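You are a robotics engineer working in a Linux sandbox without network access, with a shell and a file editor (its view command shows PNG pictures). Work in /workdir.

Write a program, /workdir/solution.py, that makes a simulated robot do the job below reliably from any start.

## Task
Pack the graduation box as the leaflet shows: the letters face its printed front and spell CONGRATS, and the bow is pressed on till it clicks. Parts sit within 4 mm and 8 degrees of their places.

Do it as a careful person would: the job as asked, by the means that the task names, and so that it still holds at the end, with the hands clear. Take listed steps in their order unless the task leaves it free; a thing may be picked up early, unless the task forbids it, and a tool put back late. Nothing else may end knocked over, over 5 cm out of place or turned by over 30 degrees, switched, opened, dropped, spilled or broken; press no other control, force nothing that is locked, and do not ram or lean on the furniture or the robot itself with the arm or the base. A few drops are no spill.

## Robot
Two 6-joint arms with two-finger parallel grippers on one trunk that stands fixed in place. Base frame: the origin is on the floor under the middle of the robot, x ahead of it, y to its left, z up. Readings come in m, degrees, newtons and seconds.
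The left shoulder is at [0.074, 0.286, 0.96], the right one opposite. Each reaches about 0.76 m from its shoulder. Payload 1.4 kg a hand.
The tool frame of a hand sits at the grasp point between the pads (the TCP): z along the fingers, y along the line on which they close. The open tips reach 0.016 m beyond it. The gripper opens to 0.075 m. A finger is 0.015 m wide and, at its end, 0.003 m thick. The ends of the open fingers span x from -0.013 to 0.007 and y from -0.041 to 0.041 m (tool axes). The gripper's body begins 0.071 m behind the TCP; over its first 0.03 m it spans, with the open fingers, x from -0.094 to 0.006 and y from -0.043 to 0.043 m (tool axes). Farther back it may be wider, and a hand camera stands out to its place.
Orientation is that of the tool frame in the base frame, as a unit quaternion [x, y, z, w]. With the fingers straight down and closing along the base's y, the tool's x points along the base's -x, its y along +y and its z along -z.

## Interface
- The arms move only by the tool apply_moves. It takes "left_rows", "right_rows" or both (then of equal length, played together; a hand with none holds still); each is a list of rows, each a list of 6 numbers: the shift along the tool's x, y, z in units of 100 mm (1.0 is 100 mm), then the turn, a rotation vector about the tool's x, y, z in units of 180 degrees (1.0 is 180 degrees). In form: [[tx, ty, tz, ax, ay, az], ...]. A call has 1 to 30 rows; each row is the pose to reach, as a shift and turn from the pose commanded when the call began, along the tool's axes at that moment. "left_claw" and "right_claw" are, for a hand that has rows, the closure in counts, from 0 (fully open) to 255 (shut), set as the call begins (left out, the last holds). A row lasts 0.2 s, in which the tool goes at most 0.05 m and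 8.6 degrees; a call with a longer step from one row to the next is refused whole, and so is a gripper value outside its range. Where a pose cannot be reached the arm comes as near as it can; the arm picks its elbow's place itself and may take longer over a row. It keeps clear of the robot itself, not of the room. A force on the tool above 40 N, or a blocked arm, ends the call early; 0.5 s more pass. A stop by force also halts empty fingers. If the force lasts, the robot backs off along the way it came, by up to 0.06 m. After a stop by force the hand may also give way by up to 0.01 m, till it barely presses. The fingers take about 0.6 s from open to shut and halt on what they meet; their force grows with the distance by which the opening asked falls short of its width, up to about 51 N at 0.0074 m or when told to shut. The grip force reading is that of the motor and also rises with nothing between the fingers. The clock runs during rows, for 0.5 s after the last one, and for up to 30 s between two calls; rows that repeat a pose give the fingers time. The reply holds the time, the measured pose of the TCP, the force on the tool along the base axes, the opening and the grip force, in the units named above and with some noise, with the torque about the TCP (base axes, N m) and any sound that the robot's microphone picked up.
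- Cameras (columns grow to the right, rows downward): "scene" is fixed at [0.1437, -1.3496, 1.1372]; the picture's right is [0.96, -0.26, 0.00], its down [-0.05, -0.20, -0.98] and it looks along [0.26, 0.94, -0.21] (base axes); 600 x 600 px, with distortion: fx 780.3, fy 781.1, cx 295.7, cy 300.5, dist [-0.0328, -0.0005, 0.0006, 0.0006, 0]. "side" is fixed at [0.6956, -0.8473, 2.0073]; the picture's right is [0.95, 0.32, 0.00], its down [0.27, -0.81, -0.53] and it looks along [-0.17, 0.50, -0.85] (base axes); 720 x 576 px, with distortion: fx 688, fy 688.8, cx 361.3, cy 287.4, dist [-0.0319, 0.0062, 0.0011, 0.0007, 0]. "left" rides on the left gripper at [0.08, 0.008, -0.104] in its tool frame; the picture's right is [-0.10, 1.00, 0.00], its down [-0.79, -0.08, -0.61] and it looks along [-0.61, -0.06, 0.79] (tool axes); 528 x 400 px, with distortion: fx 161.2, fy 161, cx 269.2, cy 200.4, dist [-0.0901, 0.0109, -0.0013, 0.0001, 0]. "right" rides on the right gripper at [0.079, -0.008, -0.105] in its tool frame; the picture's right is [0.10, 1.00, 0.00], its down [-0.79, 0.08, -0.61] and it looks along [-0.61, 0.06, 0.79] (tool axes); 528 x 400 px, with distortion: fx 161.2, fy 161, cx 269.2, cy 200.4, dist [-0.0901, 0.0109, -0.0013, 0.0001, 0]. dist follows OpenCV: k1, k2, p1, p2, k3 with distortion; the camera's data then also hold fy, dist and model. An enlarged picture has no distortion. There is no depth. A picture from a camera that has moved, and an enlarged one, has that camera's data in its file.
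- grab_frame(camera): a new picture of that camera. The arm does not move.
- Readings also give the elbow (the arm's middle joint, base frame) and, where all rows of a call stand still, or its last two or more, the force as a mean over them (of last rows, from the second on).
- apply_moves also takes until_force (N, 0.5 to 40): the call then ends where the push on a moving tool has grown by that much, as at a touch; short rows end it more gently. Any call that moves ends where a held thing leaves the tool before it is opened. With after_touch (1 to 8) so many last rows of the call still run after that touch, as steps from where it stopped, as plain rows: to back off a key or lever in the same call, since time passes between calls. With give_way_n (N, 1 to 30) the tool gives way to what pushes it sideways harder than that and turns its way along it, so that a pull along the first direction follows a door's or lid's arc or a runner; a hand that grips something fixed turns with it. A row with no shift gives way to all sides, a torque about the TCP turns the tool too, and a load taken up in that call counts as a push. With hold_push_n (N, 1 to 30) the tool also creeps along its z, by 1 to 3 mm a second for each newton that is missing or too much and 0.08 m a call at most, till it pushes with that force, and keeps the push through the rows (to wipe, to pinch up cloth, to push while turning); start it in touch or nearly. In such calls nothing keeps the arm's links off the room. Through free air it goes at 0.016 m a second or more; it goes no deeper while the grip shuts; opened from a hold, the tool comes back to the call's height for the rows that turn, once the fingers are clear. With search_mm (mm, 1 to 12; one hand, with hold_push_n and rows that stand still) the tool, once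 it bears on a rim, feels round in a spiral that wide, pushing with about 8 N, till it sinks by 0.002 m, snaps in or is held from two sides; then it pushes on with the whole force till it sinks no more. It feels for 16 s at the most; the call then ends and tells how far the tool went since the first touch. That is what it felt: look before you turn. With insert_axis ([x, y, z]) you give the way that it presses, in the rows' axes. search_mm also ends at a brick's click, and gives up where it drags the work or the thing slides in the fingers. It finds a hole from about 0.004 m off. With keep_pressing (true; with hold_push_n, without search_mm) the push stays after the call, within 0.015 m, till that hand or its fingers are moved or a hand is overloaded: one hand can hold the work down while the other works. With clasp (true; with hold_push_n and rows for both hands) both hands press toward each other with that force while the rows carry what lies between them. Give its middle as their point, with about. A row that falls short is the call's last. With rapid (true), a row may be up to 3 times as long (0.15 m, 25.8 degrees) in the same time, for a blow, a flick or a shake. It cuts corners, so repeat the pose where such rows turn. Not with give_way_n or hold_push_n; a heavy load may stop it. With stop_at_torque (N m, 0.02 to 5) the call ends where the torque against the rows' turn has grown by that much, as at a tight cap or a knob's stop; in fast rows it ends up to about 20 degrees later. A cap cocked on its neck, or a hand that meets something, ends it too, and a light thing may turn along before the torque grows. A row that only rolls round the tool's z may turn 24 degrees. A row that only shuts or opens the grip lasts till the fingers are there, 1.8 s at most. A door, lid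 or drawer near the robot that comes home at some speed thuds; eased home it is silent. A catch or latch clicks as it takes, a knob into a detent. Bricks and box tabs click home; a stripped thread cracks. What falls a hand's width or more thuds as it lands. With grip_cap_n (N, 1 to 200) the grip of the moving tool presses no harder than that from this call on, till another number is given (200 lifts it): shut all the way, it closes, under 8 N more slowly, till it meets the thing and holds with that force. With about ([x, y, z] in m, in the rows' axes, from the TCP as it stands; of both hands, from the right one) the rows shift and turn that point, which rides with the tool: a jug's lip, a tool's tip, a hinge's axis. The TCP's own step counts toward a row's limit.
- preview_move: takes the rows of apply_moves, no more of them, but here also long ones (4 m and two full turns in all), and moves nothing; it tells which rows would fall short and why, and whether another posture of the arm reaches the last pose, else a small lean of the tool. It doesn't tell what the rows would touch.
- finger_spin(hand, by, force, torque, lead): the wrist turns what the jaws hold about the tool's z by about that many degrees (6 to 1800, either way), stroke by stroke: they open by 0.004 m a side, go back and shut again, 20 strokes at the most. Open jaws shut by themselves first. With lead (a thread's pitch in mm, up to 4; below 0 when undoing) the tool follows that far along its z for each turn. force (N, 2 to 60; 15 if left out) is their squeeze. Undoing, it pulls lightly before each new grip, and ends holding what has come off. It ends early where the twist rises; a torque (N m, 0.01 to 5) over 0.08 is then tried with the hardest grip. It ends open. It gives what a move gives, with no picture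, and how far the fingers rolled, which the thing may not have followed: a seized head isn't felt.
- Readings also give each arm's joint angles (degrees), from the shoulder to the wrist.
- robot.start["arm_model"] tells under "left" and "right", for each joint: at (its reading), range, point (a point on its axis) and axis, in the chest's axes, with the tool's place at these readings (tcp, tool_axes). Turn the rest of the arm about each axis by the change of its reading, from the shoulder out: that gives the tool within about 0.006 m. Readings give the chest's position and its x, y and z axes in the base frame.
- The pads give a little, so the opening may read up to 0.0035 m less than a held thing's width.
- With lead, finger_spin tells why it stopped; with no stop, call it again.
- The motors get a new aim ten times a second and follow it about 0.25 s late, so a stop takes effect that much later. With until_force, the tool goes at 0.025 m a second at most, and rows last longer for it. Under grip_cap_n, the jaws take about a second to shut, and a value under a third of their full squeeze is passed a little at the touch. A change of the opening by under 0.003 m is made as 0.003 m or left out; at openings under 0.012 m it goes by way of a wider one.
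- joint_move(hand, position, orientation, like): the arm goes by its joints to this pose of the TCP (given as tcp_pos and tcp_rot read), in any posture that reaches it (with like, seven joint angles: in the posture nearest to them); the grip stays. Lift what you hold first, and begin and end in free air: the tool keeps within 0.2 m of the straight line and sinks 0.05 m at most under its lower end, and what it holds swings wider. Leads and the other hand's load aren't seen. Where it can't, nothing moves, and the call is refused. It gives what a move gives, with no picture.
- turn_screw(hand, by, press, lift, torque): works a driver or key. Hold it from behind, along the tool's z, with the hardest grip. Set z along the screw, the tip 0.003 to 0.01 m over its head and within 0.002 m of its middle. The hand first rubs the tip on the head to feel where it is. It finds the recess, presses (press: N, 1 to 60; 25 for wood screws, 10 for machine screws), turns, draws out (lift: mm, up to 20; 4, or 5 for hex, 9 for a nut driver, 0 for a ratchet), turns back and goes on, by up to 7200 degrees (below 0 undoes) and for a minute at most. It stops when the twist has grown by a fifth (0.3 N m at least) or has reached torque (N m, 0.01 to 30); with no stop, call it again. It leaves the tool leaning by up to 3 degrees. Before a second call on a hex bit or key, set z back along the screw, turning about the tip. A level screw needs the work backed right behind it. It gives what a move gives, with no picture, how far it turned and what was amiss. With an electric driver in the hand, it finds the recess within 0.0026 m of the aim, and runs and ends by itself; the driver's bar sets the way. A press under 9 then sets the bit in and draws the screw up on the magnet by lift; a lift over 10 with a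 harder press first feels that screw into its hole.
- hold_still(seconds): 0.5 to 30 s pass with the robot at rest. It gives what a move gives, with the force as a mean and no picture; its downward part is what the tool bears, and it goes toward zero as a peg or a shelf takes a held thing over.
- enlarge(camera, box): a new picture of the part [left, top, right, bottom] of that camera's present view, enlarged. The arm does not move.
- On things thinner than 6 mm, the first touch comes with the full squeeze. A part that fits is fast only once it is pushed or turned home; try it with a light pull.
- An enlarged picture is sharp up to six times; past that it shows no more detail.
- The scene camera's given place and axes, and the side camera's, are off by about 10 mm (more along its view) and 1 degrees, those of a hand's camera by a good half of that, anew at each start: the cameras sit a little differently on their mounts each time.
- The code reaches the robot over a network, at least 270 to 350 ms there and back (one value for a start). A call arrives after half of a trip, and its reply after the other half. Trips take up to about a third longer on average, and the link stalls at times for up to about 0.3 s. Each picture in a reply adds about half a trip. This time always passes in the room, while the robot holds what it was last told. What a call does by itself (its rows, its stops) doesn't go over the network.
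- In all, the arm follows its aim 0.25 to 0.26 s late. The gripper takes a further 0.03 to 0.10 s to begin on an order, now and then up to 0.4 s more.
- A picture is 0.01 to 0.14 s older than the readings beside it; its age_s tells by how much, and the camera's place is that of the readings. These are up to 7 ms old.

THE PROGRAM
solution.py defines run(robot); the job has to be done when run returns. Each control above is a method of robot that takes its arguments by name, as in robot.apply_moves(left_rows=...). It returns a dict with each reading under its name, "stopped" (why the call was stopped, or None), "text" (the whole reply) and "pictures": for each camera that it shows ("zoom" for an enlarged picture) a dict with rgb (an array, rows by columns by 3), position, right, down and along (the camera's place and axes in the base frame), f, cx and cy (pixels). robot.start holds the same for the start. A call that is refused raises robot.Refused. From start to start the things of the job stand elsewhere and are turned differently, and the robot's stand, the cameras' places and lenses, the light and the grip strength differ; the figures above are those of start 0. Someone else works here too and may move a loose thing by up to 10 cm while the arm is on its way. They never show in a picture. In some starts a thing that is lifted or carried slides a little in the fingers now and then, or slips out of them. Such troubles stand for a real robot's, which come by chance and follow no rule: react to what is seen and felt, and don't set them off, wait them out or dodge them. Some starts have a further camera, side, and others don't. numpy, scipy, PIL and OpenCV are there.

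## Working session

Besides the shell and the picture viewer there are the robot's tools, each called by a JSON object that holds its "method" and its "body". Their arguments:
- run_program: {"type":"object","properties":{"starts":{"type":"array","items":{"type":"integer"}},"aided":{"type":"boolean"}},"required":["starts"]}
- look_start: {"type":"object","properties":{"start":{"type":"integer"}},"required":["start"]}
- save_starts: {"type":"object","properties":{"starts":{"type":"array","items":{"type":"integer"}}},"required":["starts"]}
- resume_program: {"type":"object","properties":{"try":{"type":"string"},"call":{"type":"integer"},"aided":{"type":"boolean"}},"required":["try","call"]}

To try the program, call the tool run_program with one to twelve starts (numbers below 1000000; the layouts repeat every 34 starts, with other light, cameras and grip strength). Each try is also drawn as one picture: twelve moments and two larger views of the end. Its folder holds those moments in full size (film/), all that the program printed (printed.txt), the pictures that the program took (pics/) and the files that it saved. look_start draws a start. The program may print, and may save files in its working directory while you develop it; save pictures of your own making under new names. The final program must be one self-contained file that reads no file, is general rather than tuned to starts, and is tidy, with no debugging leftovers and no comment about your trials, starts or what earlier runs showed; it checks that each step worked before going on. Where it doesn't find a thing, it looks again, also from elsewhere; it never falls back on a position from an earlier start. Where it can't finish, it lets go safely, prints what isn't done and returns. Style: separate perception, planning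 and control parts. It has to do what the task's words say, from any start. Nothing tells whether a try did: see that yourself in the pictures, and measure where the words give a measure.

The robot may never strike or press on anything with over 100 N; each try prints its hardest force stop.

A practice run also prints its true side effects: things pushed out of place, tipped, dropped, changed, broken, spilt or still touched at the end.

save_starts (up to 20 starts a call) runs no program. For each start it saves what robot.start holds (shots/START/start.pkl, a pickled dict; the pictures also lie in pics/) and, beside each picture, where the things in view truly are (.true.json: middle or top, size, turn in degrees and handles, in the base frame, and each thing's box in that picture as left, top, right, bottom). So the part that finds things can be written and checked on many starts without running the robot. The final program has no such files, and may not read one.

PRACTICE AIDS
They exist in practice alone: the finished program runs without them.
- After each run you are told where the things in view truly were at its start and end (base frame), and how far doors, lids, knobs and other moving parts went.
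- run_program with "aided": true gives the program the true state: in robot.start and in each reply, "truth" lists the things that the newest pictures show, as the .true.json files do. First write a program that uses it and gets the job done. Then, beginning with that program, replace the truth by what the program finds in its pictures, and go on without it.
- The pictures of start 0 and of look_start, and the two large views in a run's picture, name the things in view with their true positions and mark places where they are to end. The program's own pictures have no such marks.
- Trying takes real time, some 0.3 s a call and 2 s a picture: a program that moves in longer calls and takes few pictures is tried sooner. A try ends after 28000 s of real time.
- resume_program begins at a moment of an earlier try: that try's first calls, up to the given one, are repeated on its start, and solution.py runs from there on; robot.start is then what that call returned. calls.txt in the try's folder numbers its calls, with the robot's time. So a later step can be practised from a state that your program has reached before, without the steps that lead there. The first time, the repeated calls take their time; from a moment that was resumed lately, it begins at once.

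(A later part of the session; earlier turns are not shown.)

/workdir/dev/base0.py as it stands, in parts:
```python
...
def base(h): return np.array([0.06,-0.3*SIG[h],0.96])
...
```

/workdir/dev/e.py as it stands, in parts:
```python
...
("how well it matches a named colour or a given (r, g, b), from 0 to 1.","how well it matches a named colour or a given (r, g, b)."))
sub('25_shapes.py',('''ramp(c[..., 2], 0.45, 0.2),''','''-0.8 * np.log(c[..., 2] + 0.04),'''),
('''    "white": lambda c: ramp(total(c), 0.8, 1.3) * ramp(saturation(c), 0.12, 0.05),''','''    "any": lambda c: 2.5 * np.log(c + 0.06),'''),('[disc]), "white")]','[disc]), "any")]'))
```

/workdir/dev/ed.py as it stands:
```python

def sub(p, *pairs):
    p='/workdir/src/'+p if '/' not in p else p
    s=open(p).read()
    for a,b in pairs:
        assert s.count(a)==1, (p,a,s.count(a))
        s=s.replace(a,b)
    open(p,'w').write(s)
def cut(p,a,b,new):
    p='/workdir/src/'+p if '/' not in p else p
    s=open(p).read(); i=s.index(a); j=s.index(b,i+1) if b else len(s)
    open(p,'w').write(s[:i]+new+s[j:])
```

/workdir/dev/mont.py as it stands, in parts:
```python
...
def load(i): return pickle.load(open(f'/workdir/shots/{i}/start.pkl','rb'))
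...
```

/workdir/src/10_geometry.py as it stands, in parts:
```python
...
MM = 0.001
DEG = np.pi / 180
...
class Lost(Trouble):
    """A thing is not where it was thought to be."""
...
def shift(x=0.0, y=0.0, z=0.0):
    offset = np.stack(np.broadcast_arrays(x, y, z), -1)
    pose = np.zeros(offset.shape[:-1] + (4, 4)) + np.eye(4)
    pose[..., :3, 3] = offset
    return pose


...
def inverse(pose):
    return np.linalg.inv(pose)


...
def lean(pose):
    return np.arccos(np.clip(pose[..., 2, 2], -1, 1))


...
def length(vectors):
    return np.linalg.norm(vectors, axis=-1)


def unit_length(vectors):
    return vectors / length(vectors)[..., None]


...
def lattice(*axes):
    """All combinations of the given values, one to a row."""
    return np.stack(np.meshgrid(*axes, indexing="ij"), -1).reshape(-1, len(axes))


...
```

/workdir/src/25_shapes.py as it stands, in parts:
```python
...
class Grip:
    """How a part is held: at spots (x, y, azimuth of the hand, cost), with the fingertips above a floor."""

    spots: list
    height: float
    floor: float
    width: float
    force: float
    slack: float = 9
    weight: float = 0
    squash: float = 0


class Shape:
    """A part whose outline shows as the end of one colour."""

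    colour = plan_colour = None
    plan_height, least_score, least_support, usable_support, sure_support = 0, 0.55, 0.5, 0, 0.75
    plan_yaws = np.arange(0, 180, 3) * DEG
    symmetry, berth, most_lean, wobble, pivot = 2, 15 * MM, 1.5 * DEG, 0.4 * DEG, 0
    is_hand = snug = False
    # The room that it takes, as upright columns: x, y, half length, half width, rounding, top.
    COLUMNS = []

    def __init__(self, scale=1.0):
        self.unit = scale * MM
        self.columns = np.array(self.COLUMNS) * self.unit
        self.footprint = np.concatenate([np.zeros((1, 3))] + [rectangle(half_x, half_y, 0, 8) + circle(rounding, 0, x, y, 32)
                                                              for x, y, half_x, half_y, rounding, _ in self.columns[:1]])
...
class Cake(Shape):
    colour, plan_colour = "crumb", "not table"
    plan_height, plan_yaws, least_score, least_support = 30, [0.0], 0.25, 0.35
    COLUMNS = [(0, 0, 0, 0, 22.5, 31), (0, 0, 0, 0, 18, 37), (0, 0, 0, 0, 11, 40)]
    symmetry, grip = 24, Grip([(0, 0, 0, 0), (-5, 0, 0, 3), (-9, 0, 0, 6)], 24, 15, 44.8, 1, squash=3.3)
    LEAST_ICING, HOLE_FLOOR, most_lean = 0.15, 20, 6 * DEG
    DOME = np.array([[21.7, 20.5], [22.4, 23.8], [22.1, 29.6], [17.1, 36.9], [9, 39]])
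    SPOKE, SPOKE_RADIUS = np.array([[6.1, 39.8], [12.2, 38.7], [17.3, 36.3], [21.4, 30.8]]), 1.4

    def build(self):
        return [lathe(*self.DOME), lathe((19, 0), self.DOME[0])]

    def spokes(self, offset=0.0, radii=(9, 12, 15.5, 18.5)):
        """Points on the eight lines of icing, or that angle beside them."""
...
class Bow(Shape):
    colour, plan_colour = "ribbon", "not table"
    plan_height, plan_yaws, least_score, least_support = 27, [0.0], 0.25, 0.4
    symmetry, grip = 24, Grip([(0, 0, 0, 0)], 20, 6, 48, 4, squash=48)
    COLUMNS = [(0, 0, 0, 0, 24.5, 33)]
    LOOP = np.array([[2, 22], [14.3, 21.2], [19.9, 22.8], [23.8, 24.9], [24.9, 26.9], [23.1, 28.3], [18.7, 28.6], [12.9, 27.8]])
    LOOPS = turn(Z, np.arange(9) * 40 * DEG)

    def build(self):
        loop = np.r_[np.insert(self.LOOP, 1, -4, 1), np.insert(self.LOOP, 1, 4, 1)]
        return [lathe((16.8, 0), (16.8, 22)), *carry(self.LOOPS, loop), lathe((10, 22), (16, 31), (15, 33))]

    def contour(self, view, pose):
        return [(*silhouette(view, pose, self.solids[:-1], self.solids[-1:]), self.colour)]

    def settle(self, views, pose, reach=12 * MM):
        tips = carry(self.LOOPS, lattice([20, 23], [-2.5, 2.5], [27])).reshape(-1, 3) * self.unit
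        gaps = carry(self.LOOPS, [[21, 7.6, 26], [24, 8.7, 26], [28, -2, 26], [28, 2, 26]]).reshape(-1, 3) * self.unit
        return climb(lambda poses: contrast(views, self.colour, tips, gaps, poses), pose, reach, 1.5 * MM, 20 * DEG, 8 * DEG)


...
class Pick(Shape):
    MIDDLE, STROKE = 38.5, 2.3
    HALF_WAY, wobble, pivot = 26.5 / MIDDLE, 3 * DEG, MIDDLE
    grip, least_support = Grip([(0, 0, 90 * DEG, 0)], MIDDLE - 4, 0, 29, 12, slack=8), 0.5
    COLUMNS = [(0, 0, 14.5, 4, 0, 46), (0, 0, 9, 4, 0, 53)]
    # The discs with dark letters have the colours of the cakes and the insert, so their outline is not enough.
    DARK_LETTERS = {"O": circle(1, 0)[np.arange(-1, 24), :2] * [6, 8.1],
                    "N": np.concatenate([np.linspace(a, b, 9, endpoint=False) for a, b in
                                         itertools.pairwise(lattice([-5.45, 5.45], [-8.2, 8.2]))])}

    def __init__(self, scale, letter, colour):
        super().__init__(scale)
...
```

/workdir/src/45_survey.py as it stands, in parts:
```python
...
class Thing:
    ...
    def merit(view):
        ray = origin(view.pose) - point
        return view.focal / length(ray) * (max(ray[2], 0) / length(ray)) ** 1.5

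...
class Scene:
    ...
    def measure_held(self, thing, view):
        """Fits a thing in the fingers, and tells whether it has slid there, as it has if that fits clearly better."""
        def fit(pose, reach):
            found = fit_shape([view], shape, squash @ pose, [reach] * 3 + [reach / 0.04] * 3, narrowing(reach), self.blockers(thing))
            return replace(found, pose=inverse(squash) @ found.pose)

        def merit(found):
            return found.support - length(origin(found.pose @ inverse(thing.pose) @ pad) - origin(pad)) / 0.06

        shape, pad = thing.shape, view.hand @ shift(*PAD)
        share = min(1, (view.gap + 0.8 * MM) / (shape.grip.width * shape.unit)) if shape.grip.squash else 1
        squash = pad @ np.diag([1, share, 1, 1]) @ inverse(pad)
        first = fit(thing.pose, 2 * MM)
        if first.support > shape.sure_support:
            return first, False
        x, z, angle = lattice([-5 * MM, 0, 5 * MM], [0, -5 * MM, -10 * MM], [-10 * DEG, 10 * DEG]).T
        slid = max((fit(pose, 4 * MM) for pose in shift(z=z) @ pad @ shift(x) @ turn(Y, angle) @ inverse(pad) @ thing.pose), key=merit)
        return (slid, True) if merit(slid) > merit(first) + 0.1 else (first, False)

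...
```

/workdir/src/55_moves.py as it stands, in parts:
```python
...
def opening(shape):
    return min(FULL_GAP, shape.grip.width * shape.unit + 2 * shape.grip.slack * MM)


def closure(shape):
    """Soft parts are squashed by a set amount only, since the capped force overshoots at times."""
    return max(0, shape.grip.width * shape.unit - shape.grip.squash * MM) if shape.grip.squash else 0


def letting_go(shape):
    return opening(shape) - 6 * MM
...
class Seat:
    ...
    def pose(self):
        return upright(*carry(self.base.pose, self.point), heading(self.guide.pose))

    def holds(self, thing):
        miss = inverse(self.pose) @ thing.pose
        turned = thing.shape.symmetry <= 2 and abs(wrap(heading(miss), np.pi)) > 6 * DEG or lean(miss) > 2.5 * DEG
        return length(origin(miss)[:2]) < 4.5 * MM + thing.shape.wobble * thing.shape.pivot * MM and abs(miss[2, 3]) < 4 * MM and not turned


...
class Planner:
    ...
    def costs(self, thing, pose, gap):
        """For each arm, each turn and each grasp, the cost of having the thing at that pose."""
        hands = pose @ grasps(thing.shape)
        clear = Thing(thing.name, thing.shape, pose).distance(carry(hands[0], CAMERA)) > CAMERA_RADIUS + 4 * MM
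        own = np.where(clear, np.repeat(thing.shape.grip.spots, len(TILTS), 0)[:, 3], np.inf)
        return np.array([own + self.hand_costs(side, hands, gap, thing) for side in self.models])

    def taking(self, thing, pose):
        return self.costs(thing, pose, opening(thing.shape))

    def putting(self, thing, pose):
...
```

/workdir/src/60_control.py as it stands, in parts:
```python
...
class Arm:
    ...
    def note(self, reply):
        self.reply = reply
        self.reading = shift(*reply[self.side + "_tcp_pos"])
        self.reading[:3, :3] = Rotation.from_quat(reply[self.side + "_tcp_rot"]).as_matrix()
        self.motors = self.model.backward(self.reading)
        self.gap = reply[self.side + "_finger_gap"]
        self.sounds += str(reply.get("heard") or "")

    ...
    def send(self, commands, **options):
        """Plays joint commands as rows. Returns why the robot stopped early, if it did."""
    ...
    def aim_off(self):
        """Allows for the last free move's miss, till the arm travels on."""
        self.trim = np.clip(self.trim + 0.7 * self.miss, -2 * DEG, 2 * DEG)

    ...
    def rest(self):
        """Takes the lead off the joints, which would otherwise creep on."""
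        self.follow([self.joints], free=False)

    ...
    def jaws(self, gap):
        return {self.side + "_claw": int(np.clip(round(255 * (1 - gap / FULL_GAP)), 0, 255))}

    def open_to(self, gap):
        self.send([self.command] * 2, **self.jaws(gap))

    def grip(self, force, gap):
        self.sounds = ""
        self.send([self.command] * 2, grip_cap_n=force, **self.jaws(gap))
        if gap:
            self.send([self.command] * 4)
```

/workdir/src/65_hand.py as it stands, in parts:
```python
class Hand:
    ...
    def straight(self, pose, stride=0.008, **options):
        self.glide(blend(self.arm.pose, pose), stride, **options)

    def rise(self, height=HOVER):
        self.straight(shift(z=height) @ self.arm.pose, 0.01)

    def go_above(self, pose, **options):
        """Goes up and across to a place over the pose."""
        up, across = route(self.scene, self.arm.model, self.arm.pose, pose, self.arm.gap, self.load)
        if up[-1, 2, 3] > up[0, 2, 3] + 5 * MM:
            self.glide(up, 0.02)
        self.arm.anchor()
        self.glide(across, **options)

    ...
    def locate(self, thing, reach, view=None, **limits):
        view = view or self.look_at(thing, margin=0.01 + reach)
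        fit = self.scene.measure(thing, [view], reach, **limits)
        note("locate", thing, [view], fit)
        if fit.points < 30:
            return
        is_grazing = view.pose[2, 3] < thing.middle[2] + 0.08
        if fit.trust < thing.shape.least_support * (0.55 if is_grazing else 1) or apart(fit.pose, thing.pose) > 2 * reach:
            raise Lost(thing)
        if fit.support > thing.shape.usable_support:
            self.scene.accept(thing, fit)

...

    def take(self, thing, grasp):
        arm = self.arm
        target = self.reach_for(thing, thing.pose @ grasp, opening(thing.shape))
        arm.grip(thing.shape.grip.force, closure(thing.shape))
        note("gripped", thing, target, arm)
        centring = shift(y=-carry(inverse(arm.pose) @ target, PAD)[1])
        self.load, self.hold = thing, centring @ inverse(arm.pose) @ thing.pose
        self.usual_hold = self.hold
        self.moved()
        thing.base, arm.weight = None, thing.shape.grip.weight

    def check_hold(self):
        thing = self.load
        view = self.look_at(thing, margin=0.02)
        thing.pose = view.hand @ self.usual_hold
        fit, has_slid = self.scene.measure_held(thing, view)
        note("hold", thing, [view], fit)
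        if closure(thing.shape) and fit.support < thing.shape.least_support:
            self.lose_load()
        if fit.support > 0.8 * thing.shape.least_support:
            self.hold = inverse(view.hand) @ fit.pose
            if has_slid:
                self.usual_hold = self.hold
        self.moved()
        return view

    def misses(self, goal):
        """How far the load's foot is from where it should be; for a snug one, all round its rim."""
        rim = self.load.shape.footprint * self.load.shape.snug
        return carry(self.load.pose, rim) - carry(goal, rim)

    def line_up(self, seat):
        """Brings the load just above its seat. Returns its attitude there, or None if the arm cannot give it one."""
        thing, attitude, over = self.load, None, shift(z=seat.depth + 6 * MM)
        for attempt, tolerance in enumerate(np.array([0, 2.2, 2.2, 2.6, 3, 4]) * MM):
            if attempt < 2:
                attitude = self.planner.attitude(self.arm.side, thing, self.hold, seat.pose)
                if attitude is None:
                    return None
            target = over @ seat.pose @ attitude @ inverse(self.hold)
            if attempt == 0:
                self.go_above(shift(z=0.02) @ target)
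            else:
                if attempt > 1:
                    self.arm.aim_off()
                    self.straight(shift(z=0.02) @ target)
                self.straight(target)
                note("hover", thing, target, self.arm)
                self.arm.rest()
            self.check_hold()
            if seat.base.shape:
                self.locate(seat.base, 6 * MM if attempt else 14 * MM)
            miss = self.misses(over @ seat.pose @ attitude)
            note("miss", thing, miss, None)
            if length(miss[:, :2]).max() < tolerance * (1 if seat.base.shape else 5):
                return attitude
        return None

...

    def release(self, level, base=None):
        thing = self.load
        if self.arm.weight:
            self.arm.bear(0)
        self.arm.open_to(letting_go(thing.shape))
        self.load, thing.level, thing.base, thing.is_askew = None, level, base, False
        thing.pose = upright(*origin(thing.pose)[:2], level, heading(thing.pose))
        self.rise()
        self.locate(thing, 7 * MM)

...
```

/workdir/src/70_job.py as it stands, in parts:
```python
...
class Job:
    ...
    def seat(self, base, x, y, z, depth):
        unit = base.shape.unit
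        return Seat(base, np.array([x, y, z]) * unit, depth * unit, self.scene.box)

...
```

```bash
cd /workdir/dev && cat > e1.py <<'E'
from ed import *
sub('25_shapes.py',
 ('''    """How a part is held: at spots (x, y, azimuth of the hand, cost), with the fingertips above a floor."""
''','''    """How a part is held: at spots (x, y, azimuth of the hand, cost), with the fingertips above a floor.

    A delicate part is squashed by a set amount only, since a capped force is passed at the touch.
    """
'''),
 ('''    squash: float = 0
''','''    squash: float = 0
    turn_costs: tuple = (0,)
'''),
 ('''    symmetry, grip = 24, Grip([(0, 0, 0, 0), (-5, 0, 0, 3), (-9, 0, 0, 6)], 24, 15, 44.8, 1, squash=3.3)
''','''    # It is held best by its flat sides, where the lines of icing end.
    symmetry, grip = 24, Grip([(0, 0, 0, 0), (-5, 0, 0, 3), (-9, 0, 0, 6)], 24, 15, 43.7, 200, squash=1, turn_costs=(0, 5, 5))
'''),
 ('Grip([(0, 0, 0, 0)], 20, 6, 48, 4, squash=48)','Grip([(0, 0, 0, 0)], 20, 6, 48, 4)\n    is_springy = True'),
 ('is_hand = snug = False','is_hand = is_springy = snug = False'),
 ('    plan_yaws = np.arange(0, 180, 3) * DEG\n','    plan_yaws, tolerance = np.arange(0, 180, 3) * DEG, 2.2 * MM\n'),
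 ('HALF_WAY, wobble, pivot = 26.5 / MIDDLE, 3 * DEG, MIDDLE','HALF_WAY, wobble, pivot, tolerance = 26.5 / MIDDLE, 3 * DEG, MIDDLE, 1.4 * MM'),
 ('grip, least_support = Grip([(0, 0, 90 * DEG, 0)], MIDDLE - 4, 0, 29, 12, slack=8), 0.5','grip, sure_support = Grip([(0, 0, 90 * DEG, 0)], MIDDLE - 4, 0, 29, 12, slack=8), 0.9'))
sub('45_survey.py',('if shape.grip.squash else 1','if shape.is_springy else 1'),
 ('''        x, z, angle = lattice([-5 * MM, 0, 5 * MM], [0, -5 * MM, -10 * MM], [-10 * DEG, 10 * DEG]).T
''','''        slides = lattice([-5, 0, 5], [0, -5, -10], [-10, 10]), lattice([0], [0], [-45, -32, -20, -5, 5, 20, 32, 45])
        x, z, angle = (np.concatenate(slides) * [MM, MM, DEG]).T
'''),('merit(first) + 0.1','merit(first) + 0.4 * (1 - shape.sure_support)'))
sub('55_moves.py',('''def closure(shape):
    """Soft parts are squashed by a set amount only, since the capped force overshoots at times."""
    return max(0, shape.grip.width * shape.unit - shape.grip.squash * MM) if shape.grip.squash else 0


''',''),
('''        return self.costs(thing, pose, opening(thing.shape))
''','''        shape = thing.shape
        return self.costs(thing, pose, opening(shape)) + np.resize(shape.grip.turn_costs, shape.symmetry)[:, None]
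'''))
cut('60_control.py','    def grip(self',None,'''    def grip(self, force, gap=0.0):
        self.sounds = ""
        self.send([self.command] * 2, grip_cap_n=force, **self.jaws(gap))

    def feels_load(self):
        """Whether the fingers press on something; a light touch shows only in the mean of several readings."""
        return np.mean([self.robot.hold_still(seconds=0.5)[self.side + "_gripper_force"] for _ in range(4)]) > 0.3
''')
sub('65_hand.py',
('''        arm.grip(thing.shape.grip.force, closure(thing.shape))
''','''        if thing.shape.grip.squash:
            self.pinch(thing)
        else:
            arm.grip(thing.shape.grip.force)
'''),
('''    def take(self''','''    def pinch(self, thing):
        """Shuts the fingers on a delicate thing, a little further each time, till they just press on it."""
        grip = thing.shape.grip
        for squash in grip.squash + np.arange(0, 6, 0.6):
            self.arm.grip(grip.force, grip.width * thing.shape.unit - squash * MM)
            if self.arm.feels_load():
                return
            self.arm.open_to(opening(thing.shape))
        self.rise()
        raise Lost(thing)

    def take(self'''),
('if closure(thing.shape) and fit.support < thing.shape.least_support:','if thing.shape.grip.squash and fit.support < thing.shape.sure_support - 0.15 and not self.arm.feels_load():'),
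('''        if fit.trust < thing.shape.least_support * (0.55''','''        if fit.trust < thing.shape.least_support * (0.55'''))
cut('65_hand.py','    def line_up(','    def release(','''    def locate_seat(self, seat, reach, view=None):
        """Looks at the seat's base. A cake is too small to show how far away it is, so the box tells that."""
        if isinstance(seat.base.shape, Cake):
            if not view:
                self.locate(seat.base.bottom, reach)
            self.locate(seat.base, 5 * MM, view, rise=0.3 * MM)
        elif seat.base.shape and not view:
            self.locate(seat.base, reach)

    def line_up(self, seat, bias):
        """Brings the load just above its seat. Returns its attitude there, or None if the arm cannot give it one."""
        thing, attitude, over = self.load, None, shift(*bias, seat.depth + 6 * MM)
        for attempt, allowance in enumerate([0, 1, 1, 1.2, 1.4, 1.8]):
            if attempt < 2:
                attitude = self.planner.attitude(self.arm.side, thing, self.hold, seat.pose)
                if attitude is None:
                    return None
            target = over @ seat.pose @ attitude @ inverse(self.hold)
            if attempt == 0:
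                self.go_above(shift(z=0.02) @ target)
            else:
                if attempt > 1:
                    self.arm.aim_off()
                    self.straight(shift(z=0.02) @ target)
                self.straight(target)
                note("hover", thing, target, self.arm)
                self.arm.rest()
            self.check_hold()
            self.locate_seat(seat, 6 * MM if attempt else 14 * MM)
            miss = self.misses(over @ seat.pose @ attitude)
            note("miss", thing, miss, None)
            if length(miss[:, :2]).max() < allowance * (thing.shape.tolerance if seat.base.shape else 10 * MM):
                return attitude
        return None

    def lower(self, seat, attitude, height):
        """Lowers the load to that height over its seat. Returns how far its foot is off, if it did not get there."""
        self.straight(shift(z=height) @ seat.pose @ attitude @ inverse(self.hold), free=False)
        note("seated", self.load, shift(z=height) @ seat.pose @ attitude @ inverse(self.hold), self.arm)
        self.arm.rest()
        self.locate_seat(seat, 6 * MM, self.check_hold())
        goal = shift(z=height) @ seat.pose @ attitude
        miss = self.misses(goal)
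        note("miss", self.load, miss, None)
        is_in = miss[:, 2].max() < 0.5 * (seat.depth - height) and length(miss[0, :2]) < 3.5 * self.load.shape.tolerance
        return None if is_in and lean(inverse(goal) @ self.load.pose) < 12 * DEG else miss[0, :2]

    def put(self, seat):
        """Sets the load into its seat. Returns whether it went in."""
        thing, bias = self.load, np.zeros(2)
        for _ in range(4):
            attitude = self.line_up(seat, bias)
            if attitude is None:
                break
            miss = self.lower(seat, attitude, 0.55 * seat.depth) if isinstance(seat.base.shape, Cake) else None
            miss = self.lower(seat, attitude, 0) if miss is None else miss
            if miss is None:
                self.release(seat.pose[2, 3], seat.base if seat.base.shape else None)
                if thing.base and not seat.holds(thing):
                    self.locate(thing.base, 8 * MM)
                    self.locate(thing, 7 * MM)
                return True
            bias = -0.6 * thing.shape.tolerance * unit_length(miss)
            self.rise(0.02)
        return False

''')
E
python3 e1.py; cd ..; grep -n "bias" src/65_hand.py | head; python3 - <<'E'
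import re
s=open('/workdir/src/65_hand.py').read()
a='''    def lower(self, seat, attitude, height):'''
s=s.replace(a,'''    def lower(self, seat, attitude, height, bias=(0, 0)):''').replace('''        self.straight(shift(z=height) @ seat.pose @ attitude @ inverse(self.hold), free=False)''','''        self.straight(shift(*bias, height) @ seat.pose @ attitude @ inverse(self.hold), free=False)''').replace("0.55 * seat.depth) if","0.55 * seat.depth, bias) if")
open('/workdir/src/65_hand.py','w').write(s)
E
./build.sh x7
```

```text
157:    def line_up(self, seat, bias):
159:        thing, attitude, over = self.load, None, shift(*bias, seat.depth + 6 * MM)
197:        thing, bias = self.load, np.zeros(2)
199:            attitude = self.line_up(seat, bias)
210:            bias = -0.6 * thing.shape.tolerance * unit_length(miss)
```

```bash
cd /workdir && ls src dev | head -150 && wc src/*.py && cat build.sh dev/wrap.py dev/x7.py dev/o.sh
```

```text
dev:
a1.py
a2.py
a3.py
base0.py
cal.pkl
chk.py
e.py
e1.py
e2.py
e3.py
e4.py
e5.py
e6.py
e7.py
e8.py
e9.py
ed.py
fit0.py
g.png
g1.png
g1.py
g2.png
g2.py
g3.py
g4.py
g5.py
grid.py
keep.sh
kin0.py
m_scene0.png
m_scene1.png
m_side0.png
m_side1.png
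mont.py
o.sh
off.py
out.txt
prep.py
runs.py
scenes.pkl
sweep.pkl
t1.py
t10.py
t11.py
t12.py
t13.py
t14.py
t15.py
t16.py
t17.py
t18.py
t19.py
t2.py
t20.py
t21.py
t22.py
t23.py
t24.py
t25.py
t26.py
t27.py
t28.py
t29.py
t3.py
t30.py
t31.py
t32.py
t33.py
t34.py
t35.py
t36.py
t37.py
t38.py
t39.py
t4.py
t40.py
t41.py
t42.py
t43.py
t44.py
t45.py
t46.py
t47.py
t48.py
t5.py
t50.py
t51.py
t52.py
t53.py
t54.py
t55.py
t56.py
t57.py
t58.py
t59.py
t6.py
t60.py
t61.py
t62.py
t63.py
t64.pkl
t64.py
t65.py
t7.py
t70.py
t71.py
t72.py
t73.py
t74.py
t75.py
t76.py
t77.py
t78.py
t8.py
t80.py
t81.py
t82.py
t83.py
t9.py
tr.py
v.py
vv.py
wrap.py
x1.py
x10.py
x2.py
x3.py
x4.py
x5.py
x6.py
x7.py
x8.py
x9.py

src:
10_geometry.py
20_robot.py
25_shapes.py
30_vision.py
40_calibration.py
45_survey.py
50_planning.py
55_moves.py
60_control.py
65_hand.py
70_job.py
   149    607   4692 src/10_geometry.py
   136    861   6827 src/20_robot.py
   374   2373  17585 src/25_shapes.py
   312   1820  15728 src/30_vision.py
   107    673   5994 src/40_calibration.py
   227   1214  11248 src/45_survey.py
    53    392   3165 src/50_planning.py
   287   1818  14998 src/55_moves.py
   173    867   8207 src/60_control.py
   247   1114  11202 src/65_hand.py
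   198    874   9569 src/70_job.py
  2263  12613 109215 total
#!/bin/bash
# build.sh [experiment [snapshot.pkl]]: with an experiment file the development wrapper is added
cd /workdir
if [ -n "$1" ]; then cat src/[0-8]*.py dev/wrap.py dev/$1.py > solution.py; else cat src/*.py | grep -Ev '^\s*(if fit: )?note\(' > solution.py; fi
if [ -n "$2" ]; then python3 -c "
import sys,zlib,base64,re
f=sys.argv[1]; print('SNAP_N =',re.findall(r'job(\d+)',f)[0]); print('SNAP =',repr(base64.b85encode(zlib.compress(open(f,'rb').read())).decode()))" $2 >> solution.py; fi
python3 -m py_compile solution.py


# ---------------- development wrapper ----------------
import pickle as _pk, time as _time, copy as _copy
class Spy:
    def __init__(s, robot):
        s._r = robot; s.start = robot.start; s.Refused = robot.Refused; s.n = 0; s.log = []
    def __getattr__(s, name):
        if name.startswith('__'): raise AttributeError(name)
        def call(**kw):
            s.n += 1
            r = getattr(s._r, name)(**kw)
            e = {k: v for k, v in r.items() if k != 'pictures'}
            if r.get('pictures'): e['cam'] = {k: v for k, v in r['pictures']['zoom'].items() if k != 'rgb'}
            s.log.append((s.n, name, kw, e))
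            extra = [l for l in r['text'].split('\n') if not l.startswith(('clock', 'left', 'right', 'chest'))] if name != 'enlarge' else []
            if r.get('stopped') or extra: print('  [%d] STOPPED %s' % (s.n, [x[:70] for x in extra]))
            if (r.get('stopped') or extra) and any(np.any(v) for k, v in kw.items() if 'rows' in k): _b.print('[%d] %s' % (s.n, str(r['stopped'] or extra).split(': ')[-1][:22]), end='; ')
            return r
        return call
class _P(_pk.Pickler):
    def persistent_id(s, o): return 'robot' if isinstance(o, Spy) else None
    def reducer_override(s, o):
        if isinstance(o, type) and o.__name__ in globals() and globals()[o.__name__] is o and o.__module__ == Spy.__module__:
            return eval, ("__import__('builtins')._G['%s']" % o.__name__,)
        if isinstance(o, View):
            d = dict(o.__dict__); d['rgb'] = None; d['colours'] = {}
            return object.__new__, (View,), d
        return NotImplemented
import builtins as _b; _b._G = globals()
def dump(o, name):
    with open(name, 'wb') as f: _P(f).dump(o)
def undump(name, robot=None):
    u = type('U', (_pk.Unpickler,), dict(persistent_load=lambda s, p: robot))(open(name, 'rb')); return u.load()
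VIEWS = []
_look = Eye.look
def _look2(self, box=Eye.WIDE):
    v = _look(self, box); v.call = self.robot.n; v.side = self.arm.side; v.white = (np.median(self.tints, 0) * self.level).astype(np.float32)
    c = _copy.copy(v); c.rgb = None; c.colours = {}; VIEWS.append(c); return v
Eye.look = _look2
MOVES = []
_follow = Arm.follow
def _follow2(self, path, free=True, **o):
    q0 = self.joints; r = _follow(self, path, free, **o)
    MOVES.append(dict(call=self.robot.n, side=self.side, q0=q0, goal=np.array(path[-1]), q=self.joints, cmd=self.command, free=free, stopped=r)); return r
Arm.follow = _follow2
def finish(spy):
    dump(dict(views=VIEWS, moves=MOVES, log=spy.log), 'log.pkl')
NOTES = []
def _truth(spy, thing):
    col = dict(zip(LETTERS, 'red orange yellow green teal blue purple pink'.split()))
    nm = col[thing.name[-1]] + ' letter' if thing.name.startswith('pick') else thing.name.replace(' cake', ' bite')
    T = [t for t in spy.log[-1][3].get('truth', []) if nm in t['name']]
    return min(T, key=lambda t: length(np.array(t['centre']) - thing.middle)) if T else None
def note(kind, thing, a, b):
    spy = _b._SPY; f = lambda v: ' '.join('%5.1f' % x for x in v)
    if isinstance(b, Fit):
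        d = unscrew(b.pose @ inverse(thing.pose)); d[:3] = origin(b.pose) - origin(thing.pose)
        t = _truth(spy, thing); e = ''
        if t: e = ' | truth ' + f((carry(b.pose, [0, 0, (t['foot_top_z'][1] - t['foot_top_z'][0]) / 2]) - t['centre']) / MM) + ' yaw %.1f' % (wrap(heading(b.pose) - t['yaw'] * DEG - np.pi / 2, np.pi / 4 if 'cake' in thing.name else np.pi) / DEG)
        NOTES.append(dict(kind=kind, name=thing.name, shape=thing.shape, before=thing.pose.copy(), fit=b, calls=[v.call for v in a], truth=t, blockers=[(o.shape, o.pose.copy()) for o in _b._JOB.scene.others(thing)]))
        print('[%d] %-7s %-10s sup %.2f n %3d d %s | %s%s' % (spy.n, kind, thing.name[:10], b.support, b.points, f(d[:3] / MM), f(d[3:] / DEG), e))
    elif kind == 'miss': print('[%d] miss    %-10s max %.1f z %s' % (spy.n, thing.name[:10], length(a[:, :2]).max() / MM, f([a[:, 2].min() / MM, a[:, 2].max() / MM]))); NOTES.append(dict(kind=kind, name=thing.name, call=spy.n, miss=a))
    elif kind == 'stand':
        t = _truth(spy, thing); B = _truth(spy, _b._JOB.scene.box); e = ''
        if t and B: e = 'truth ' + f(carry(inverse(upright(*B['centre'], B['yaw'] * DEG)), t['centre'])[:2] / MM - np.array(SLOTS[LETTERS.index(thing.name[-1])]) * max(B['size']) / .278) + ' tilt %d' % t['tilt']
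        print('[%d] stand   %-10s %s yaw %.1f %s' % (spy.n, thing.name, f(carry(inverse(a), b)[:2] / MM), wrap(heading(thing.pose) - heading(a), np.pi) / DEG, e))
    elif kind == 'lost': print('[%d] LOST %s' % (spy.n, thing.name)); _b.print('[%d] lost %s' % (spy.n, thing.name), end='; ')
    elif kind == 'move': print('==', thing.name, a.side, 'tilt %d cost %.1f' % (round((np.pi - lean(a.grasp)) / DEG), a.cost))
    elif kind == 'result':
        m = inverse(a.pose) @ thing.pose; print('[%d] result  %-10s %s yaw %.1f %s' % (spy.n, thing.name[:10], f(origin(m) / MM), wrap(heading(m), np.pi) / DEG, a.holds(thing))); snapshot(spy, _b._JOB)
    else:
        p = PAD; az = b.model.azimuth(origin(a)); d = turn(Z, -az)[:3, :3] @ (carry(b.pose, p) - carry(a, p)); r = turn(Z, -az)[:3, :3] @ unscrew(b.pose @ inverse(a))[3:]
        NOTES.append(dict(kind=kind, name=thing.name, d=d, r=r, call=spy.n, joints=b.joints, gap=b.gap))
        print('[%d] %-7s %-10s err %s | %s gap %.1f grip %.1f F %s J3 %d' % (spy.n, kind, thing.name[:10], f(d / MM), f(r / DEG), b.gap / MM, b.reply[b.side + '_gripper_force'], f(b.reply[b.side + '_force']), b.joints[2] / DEG))
def finish(spy):
    dump(dict(views=VIEWS, moves=MOVES, log=spy.log, notes=NOTES), 'log.pkl')
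def snapshot(spy, job):
    dump(job, 'job%d.pkl' % spy.n)
_LINES = []
def print(*a):
    _LINES.append(' '.join(map(str, a))); open('out.txt', 'a').write(_LINES[-1] + '\n')
def resume(robot):
    """Continues from a snapshot if this is a resumed try."""
    spy = _b._SPY = Spy(robot); np.set_printoptions(precision=1, suppress=True, linewidth=170)
    if robot.start['clock'] > 1:
        import io, base64, zlib
        u = type('U', (_pk.Unpickler,), dict(persistent_load=lambda s, p: spy))(io.BytesIO(zlib.decompress(base64.b85decode(SNAP)))); job = u.load(); spy.n = SNAP_N
        for arm in job.arms.values(): arm.note(robot.start); arm.__dict__.setdefault('weight', 0.0)
        _b._JOB = job
        for t in job.scene.things: t.shape.__init__(t.shape.unit / MM, *([t.name[-1], t.shape.colour] if isinstance(t.shape, Pick) else []))
    else:
        job = _b._JOB = Job(spy); job.calibrate(); snapshot(spy, job)
    return spy, job
def run(robot):
    import traceback
    try: spy, job = resume(robot); job.pack()
    except Trouble as e: _b.print('TROUBLE', e)
    except Exception as e: print(traceback.format_exc()); _b.print('CRASH', repr(e)[:100])
    finally: finish(_b._SPY)
#!/bin/bash
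# o.sh run start from to
awk -v a=$3 -v b=$4 '{ if (match($0,/\[[0-9]+\]/)) n=substr($0,RSTART+1,RLENGTH-2)+0; if (n>=a && n<=b) print }' /workdir/runs/$(printf %03d $1)_start$2/out.txt | sed -E 's/ +/ /g; s/stopped in row//; s/; the comma.*//' | cut -c1-${5:-120}
```

{"method": "run_program", "body": {"starts": [8,12,13,16], "aided": true}}

```text
start 8: the program ran to its end; ended at 267 s after 136 calls; force stops 0; side effects: none; picture: runs/062_start8/film.png
truly, at the start (base frame, m): graduation gift box middle [0.585, -0.077, 0.754], turned -97.0 degrees; card insert middle [0.67, -0.402, 0.758], turned 97.0 degrees; chocolate bite cake middle [0.44, 0.011, 0.761], turned -55.0 degrees; lemon bite cake middle [0.348, 0.346, 0.761], turned -133.0 degrees; red velvet bite cake middle [0.468, 0.341, 0.761], turned 91.0 degrees; lemon bite cake middle [0.353, 0.033, 0.761], turned -147.0 degrees; lemon bite cake middle [0.412, 0.263, 0.761], turned -1.0 degrees; red velvet bite cake middle [0.511, 0.453, 0.761], turned -20.0 degrees; lemon bite cake middle [0.402, 0.114, 0.761], turned -101.0 degrees; chocolate bite cake middle [0.36, 0.192, 0.761], turned 31.0 degrees; red letter pick middle [0.39, -0.377, 0.772], turned -102.0 degrees; orange letter pick middle [0.429, -0.435, 0.772], turned -102.0 degrees; yellow letter pick middle [0.411, -0.281, 0.772], turned -102.0 degrees; green letter pick middle [0.45, -0.339, 0.772], turned -102.0 degrees; teal letter pick middle [0.379, -0.425, 0.772], turned -102.0 degrees; blue letter pick middle [0.46, -0.292, 0.772], turned -102.0 degrees
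truly, at the end (base frame, m): graduation gift box middle [0.585, -0.077, 0.754], turned -97.0 degrees; card insert middle [0.67, -0.402, 0.758], turned 97.0 degrees; chocolate bite cake middle [0.441, 0.009, 0.761], turned -55.0 degrees; lemon bite cake middle [0.348, 0.346, 0.761], turned -133.0 degrees; red velvet bite cake middle [0.468, 0.341, 0.761], turned 91.0 degrees; lemon bite cake middle [0.353, 0.033, 0.761], turned -147.0 degrees; lemon bite cake middle [0.412, 0.263, 0.761], turned -1.0 degrees; red velvet bite cake middle [0.511, 0.453, 0.761], turned -20.0 degrees; lemon bite cake middle [0.402, 0.114, 0.761], turned -101.0 degrees; chocolate bite cake middle [0.36, 0.192, 0.761], turned 31.0 degrees; red letter pick middle [0.39, -0.377, 0.772], turned -102.0 degrees; orange letter pick middle [0.429, -0.435, 0.772], turned -102.0 degrees; yellow letter pick middle [0.411, -0.281, 0.772], turned -102.0 degrees; green letter pick middle [0.45, -0.339, 0.772], turned -102.0 degrees; teal letter pick middle [0.379, -0.425, 0.772], turned -102.0 degrees; blue letter pick middle [0.46, -0.292, 0.772], turned -102.0 degrees
[109] lost chocolate cake; TROUBLE the chocolate cake was not found again

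start 12: the program ran to its end; ended at 1367 s after 813 calls; force stops 0; side effects: none; picture: runs/062_start12/film.png
truly, at the start (base frame, m): graduation gift box middle [0.423, -0.09, 0.752], turned -93.0 degrees; card insert middle [0.598, -0.406, 0.757], turned -8.0 degrees; chocolate bite cake middle [0.313, 0.147, 0.76], turned -104.0 degrees; lemon bite cake middle [0.283, 0.466, 0.76], turned 104.0 degrees; red velvet bite cake middle [0.226, -0.186, 0.76], turned 102.0 degrees; lemon bite cake middle [0.288, 0.065, 0.76], turned 174.0 degrees; lemon bite cake middle [0.242, 0.283, 0.76], turned 19.0 degrees; red velvet bite cake middle [0.276, 0.354, 0.76], turned -10.0 degrees; lemon bite cake middle [0.559, -0.056, 0.76], turned 84.0 degrees; chocolate bite cake middle [0.386, 0.393, 0.76], turned 8.0 degrees; red letter pick middle [0.266, -0.42, 0.772], turned -118.0 degrees; orange letter pick middle [0.289, -0.491, 0.772], turned -118.0 degrees; yellow letter pick middle [0.314, -0.329, 0.772], turned -118.0 degrees; green letter pick middle [0.338, -0.4, 0.772], turned -118.0 degrees; teal letter pick middle [0.242, -0.466, 0.772], turned -118.0 degrees; blue letter pick middle [0.362, -0.354, 0.772], turned -118.0 degrees
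truly, at the end (base frame, m): graduation gift box middle [0.423, -0.09, 0.752], turned -93.0 degrees; card insert middle [0.423, -0.09, 0.761], turned 87.0 degrees; chocolate bite cake middle [0.461, -0.001, 0.764], turned -117.0 degrees; lemon bite cake middle [0.395, 0.004, 0.764], turned 19.0 degrees; red velvet bite cake middle [0.455, -0.122, 0.764], turned 64.0 degrees; lemon bite cake middle [0.458, -0.062, 0.764], turned 154.0 degrees; lemon bite cake middle [0.389, -0.119, 0.764], turned -39.0 degrees; red velvet bite cake middle [0.39, -0.058, 0.764], turned -117.0 degrees; lemon bite cake middle [0.451, -0.185, 0.764], turned 110.0 degrees; chocolate bite cake middle [0.384, -0.18, 0.764], turned -70.0 degrees; red letter pick middle [0.46, -0.002, 0.791], turned -93.0 degrees; orange letter pick middle [0.458, -0.061, 0.791], turned -93.0 degrees; yellow letter pick middle [0.455, -0.122, 0.791], turned -94.0 degrees; green letter pick middle [0.452, -0.186, 0.791], turned -93.0 degrees; teal letter pick middle [0.395, 0.004, 0.791], turned -93.0 degrees; blue letter pick middle [0.391, -0.057, 0.791], turned -93.0 degrees
[120] lost chocolate cake; [139] the held thing left th; [270] the held thing left th; [351] the held thing left th; [807] snap'];

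start 13: the program ran to its end; ended at 427 s after 217 calls; force stops 0; side effects: grad cake is still touched; picture: runs/062_start13/film.png
truly, at the start (base frame, m): graduation gift box middle [0.441, -0.05, 0.757], turned -87.0 degrees; card insert middle [0.515, -0.44, 0.762], turned -52.0 degrees; chocolate bite cake middle [0.381, 0.313, 0.764], turned -121.0 degrees; lemon bite cake middle [0.281, 0.464, 0.764], turned -143.0 degrees; red velvet bite cake middle [0.307, 0.103, 0.764], turned -80.0 degrees; lemon bite cake middle [0.293, 0.191, 0.764], turned -11.0 degrees; lemon bite cake middle [0.264, 0.35, 0.764], turned 25.0 degrees; red velvet bite cake middle [0.364, 0.413, 0.764], turned 3.0 degrees; lemon bite cake middle [0.575, -0.014, 0.764], turned 165.0 degrees; chocolate bite cake middle [0.518, 0.155, 0.764], turned -26.0 degrees; red letter pick middle [0.282, -0.32, 0.775], turned -103.0 degrees; orange letter pick middle [0.319, -0.377, 0.775], turned -103.0 degrees; yellow letter pick middle [0.303, -0.225, 0.775], turned -103.0 degrees; green letter pick middle [0.341, -0.283, 0.775], turned -103.0 degrees; teal letter pick middle [0.27, -0.366, 0.775], turned -103.0 degrees; blue letter pick middle [0.351, -0.237, 0.775], turned -103.0 degrees
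truly, at the end (base frame, m): graduation gift box middle [0.441, -0.05, 0.757], turned -87.0 degrees; card insert middle [0.44, -0.05, 0.765], turned -87.0 degrees; chocolate bite cake middle [0.467, 0.038, 0.768], turned -155.0 degrees; lemon bite cake middle [0.47, -0.018, 0.768], turned 85.0 degrees; red velvet bite cake middle [0.47, -0.08, 0.793], turned -153.0 degrees; lemon bite cake middle [0.293, 0.191, 0.764], turned -11.0 degrees; lemon bite cake middle [0.264, 0.35, 0.764], turned 25.0 degrees; red velvet bite cake middle [0.364, 0.413, 0.764], turned 3.0 degrees; lemon bite cake middle [0.575, -0.014, 0.764], turned 165.0 degrees; chocolate bite cake middle [0.518, 0.155, 0.764], turned -26.0 degrees; red letter pick middle [0.282, -0.32, 0.775], turned -103.0 degrees; orange letter pick middle [0.319, -0.377, 0.775], turned -103.0 degrees; yellow letter pick middle [0.303, -0.225, 0.775], turned -103.0 degrees; green letter pick middle [0.341, -0.283, 0.775], turned -103.0 degrees; teal letter pick middle [0.27, -0.366, 0.775], turned -103.0 degrees; blue letter pick middle [0.351, -0.237, 0.775], turned -103.0 degrees
[159] the held thing left th; TROUBLE the red velvet cake could not be put down

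start 16: the program ran to its end; ended at 1444 s after 865 calls; force stops 0; side effects: none; picture: runs/062_start16/film.png
truly, at the start (base frame, m): graduation gift box middle [0.583, 0.023, 0.749], turned -82.0 degrees; card insert middle [0.646, -0.3, 0.754], turned 57.0 degrees; chocolate bite cake middle [0.336, 0.098, 0.756], turned 31.0 degrees; lemon bite cake middle [0.325, 0.535, 0.756], turned 176.0 degrees; red velvet bite cake middle [0.415, 0.178, 0.756], turned -74.0 degrees; lemon bite cake middle [0.426, 0.362, 0.756], turned 47.0 degrees; lemon bite cake middle [0.433, 0.255, 0.756], turned 42.0 degrees; red velvet bite cake middle [0.336, 0.418, 0.756], turned -47.0 degrees; lemon bite cake middle [0.434, 0.091, 0.756], turned 10.0 degrees; chocolate bite cake middle [0.353, 0.287, 0.756], turned 38.0 degrees; red letter pick middle [0.407, -0.314, 0.768], turned -76.0 degrees; orange letter pick middle [0.47, -0.35, 0.768], turned -76.0 degrees; yellow letter pick middle [0.382, -0.216, 0.768], turned -76.0 degrees; green letter pick middle [0.445, -0.252, 0.768], turned -76.0 degrees; teal letter pick middle [0.42, -0.363, 0.768], turned -76.0 degrees; blue letter pick middle [0.433, -0.203, 0.768], turned -76.0 degrees
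truly, at the end (base frame, m): graduation gift box middle [0.428, -0.009, 0.749], turned -83.0 degrees; card insert middle [0.427, -0.009, 0.758], turned 97.0 degrees; chocolate bite cake middle [0.448, 0.085, 0.76], turned 30.0 degrees; lemon bite cake middle [0.383, 0.077, 0.76], turned 120.0 degrees; red velvet bite cake middle [0.39, 0.017, 0.76], turned -105.0 degrees; lemon bite cake middle [0.472, -0.093, 0.76], turned -26.0 degrees; lemon bite cake middle [0.399, -0.041, 0.76], turned -30.0 degrees; red velvet bite cake middle [0.465, -0.033, 0.76], turned -118.0 degrees; lemon bite cake middle [0.456, 0.026, 0.76], turned 28.0 degrees; chocolate bite cake middle [0.405, -0.102, 0.76], turned -15.0 degrees; red letter pick middle [0.448, 0.085, 0.786], turned -83.0 degrees; orange letter pick middle [0.458, 0.026, 0.786], turned -83.0 degrees; yellow letter pick middle [0.464, -0.034, 0.786], turned -83.0 degrees; green letter pick middle [0.472, -0.093, 0.786], turned -83.0 degrees; teal letter pick middle [0.385, 0.076, 0.786], turned -83.0 degrees; blue letter pick middle [0.39, 0.017, 0.786], turned -82.0 degrees
[94] the held thing left th; [123] the held thing left th; [229] the held thing left th; [260] the held thing left th; [365] lost lemon cake; [859] snap'];
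```

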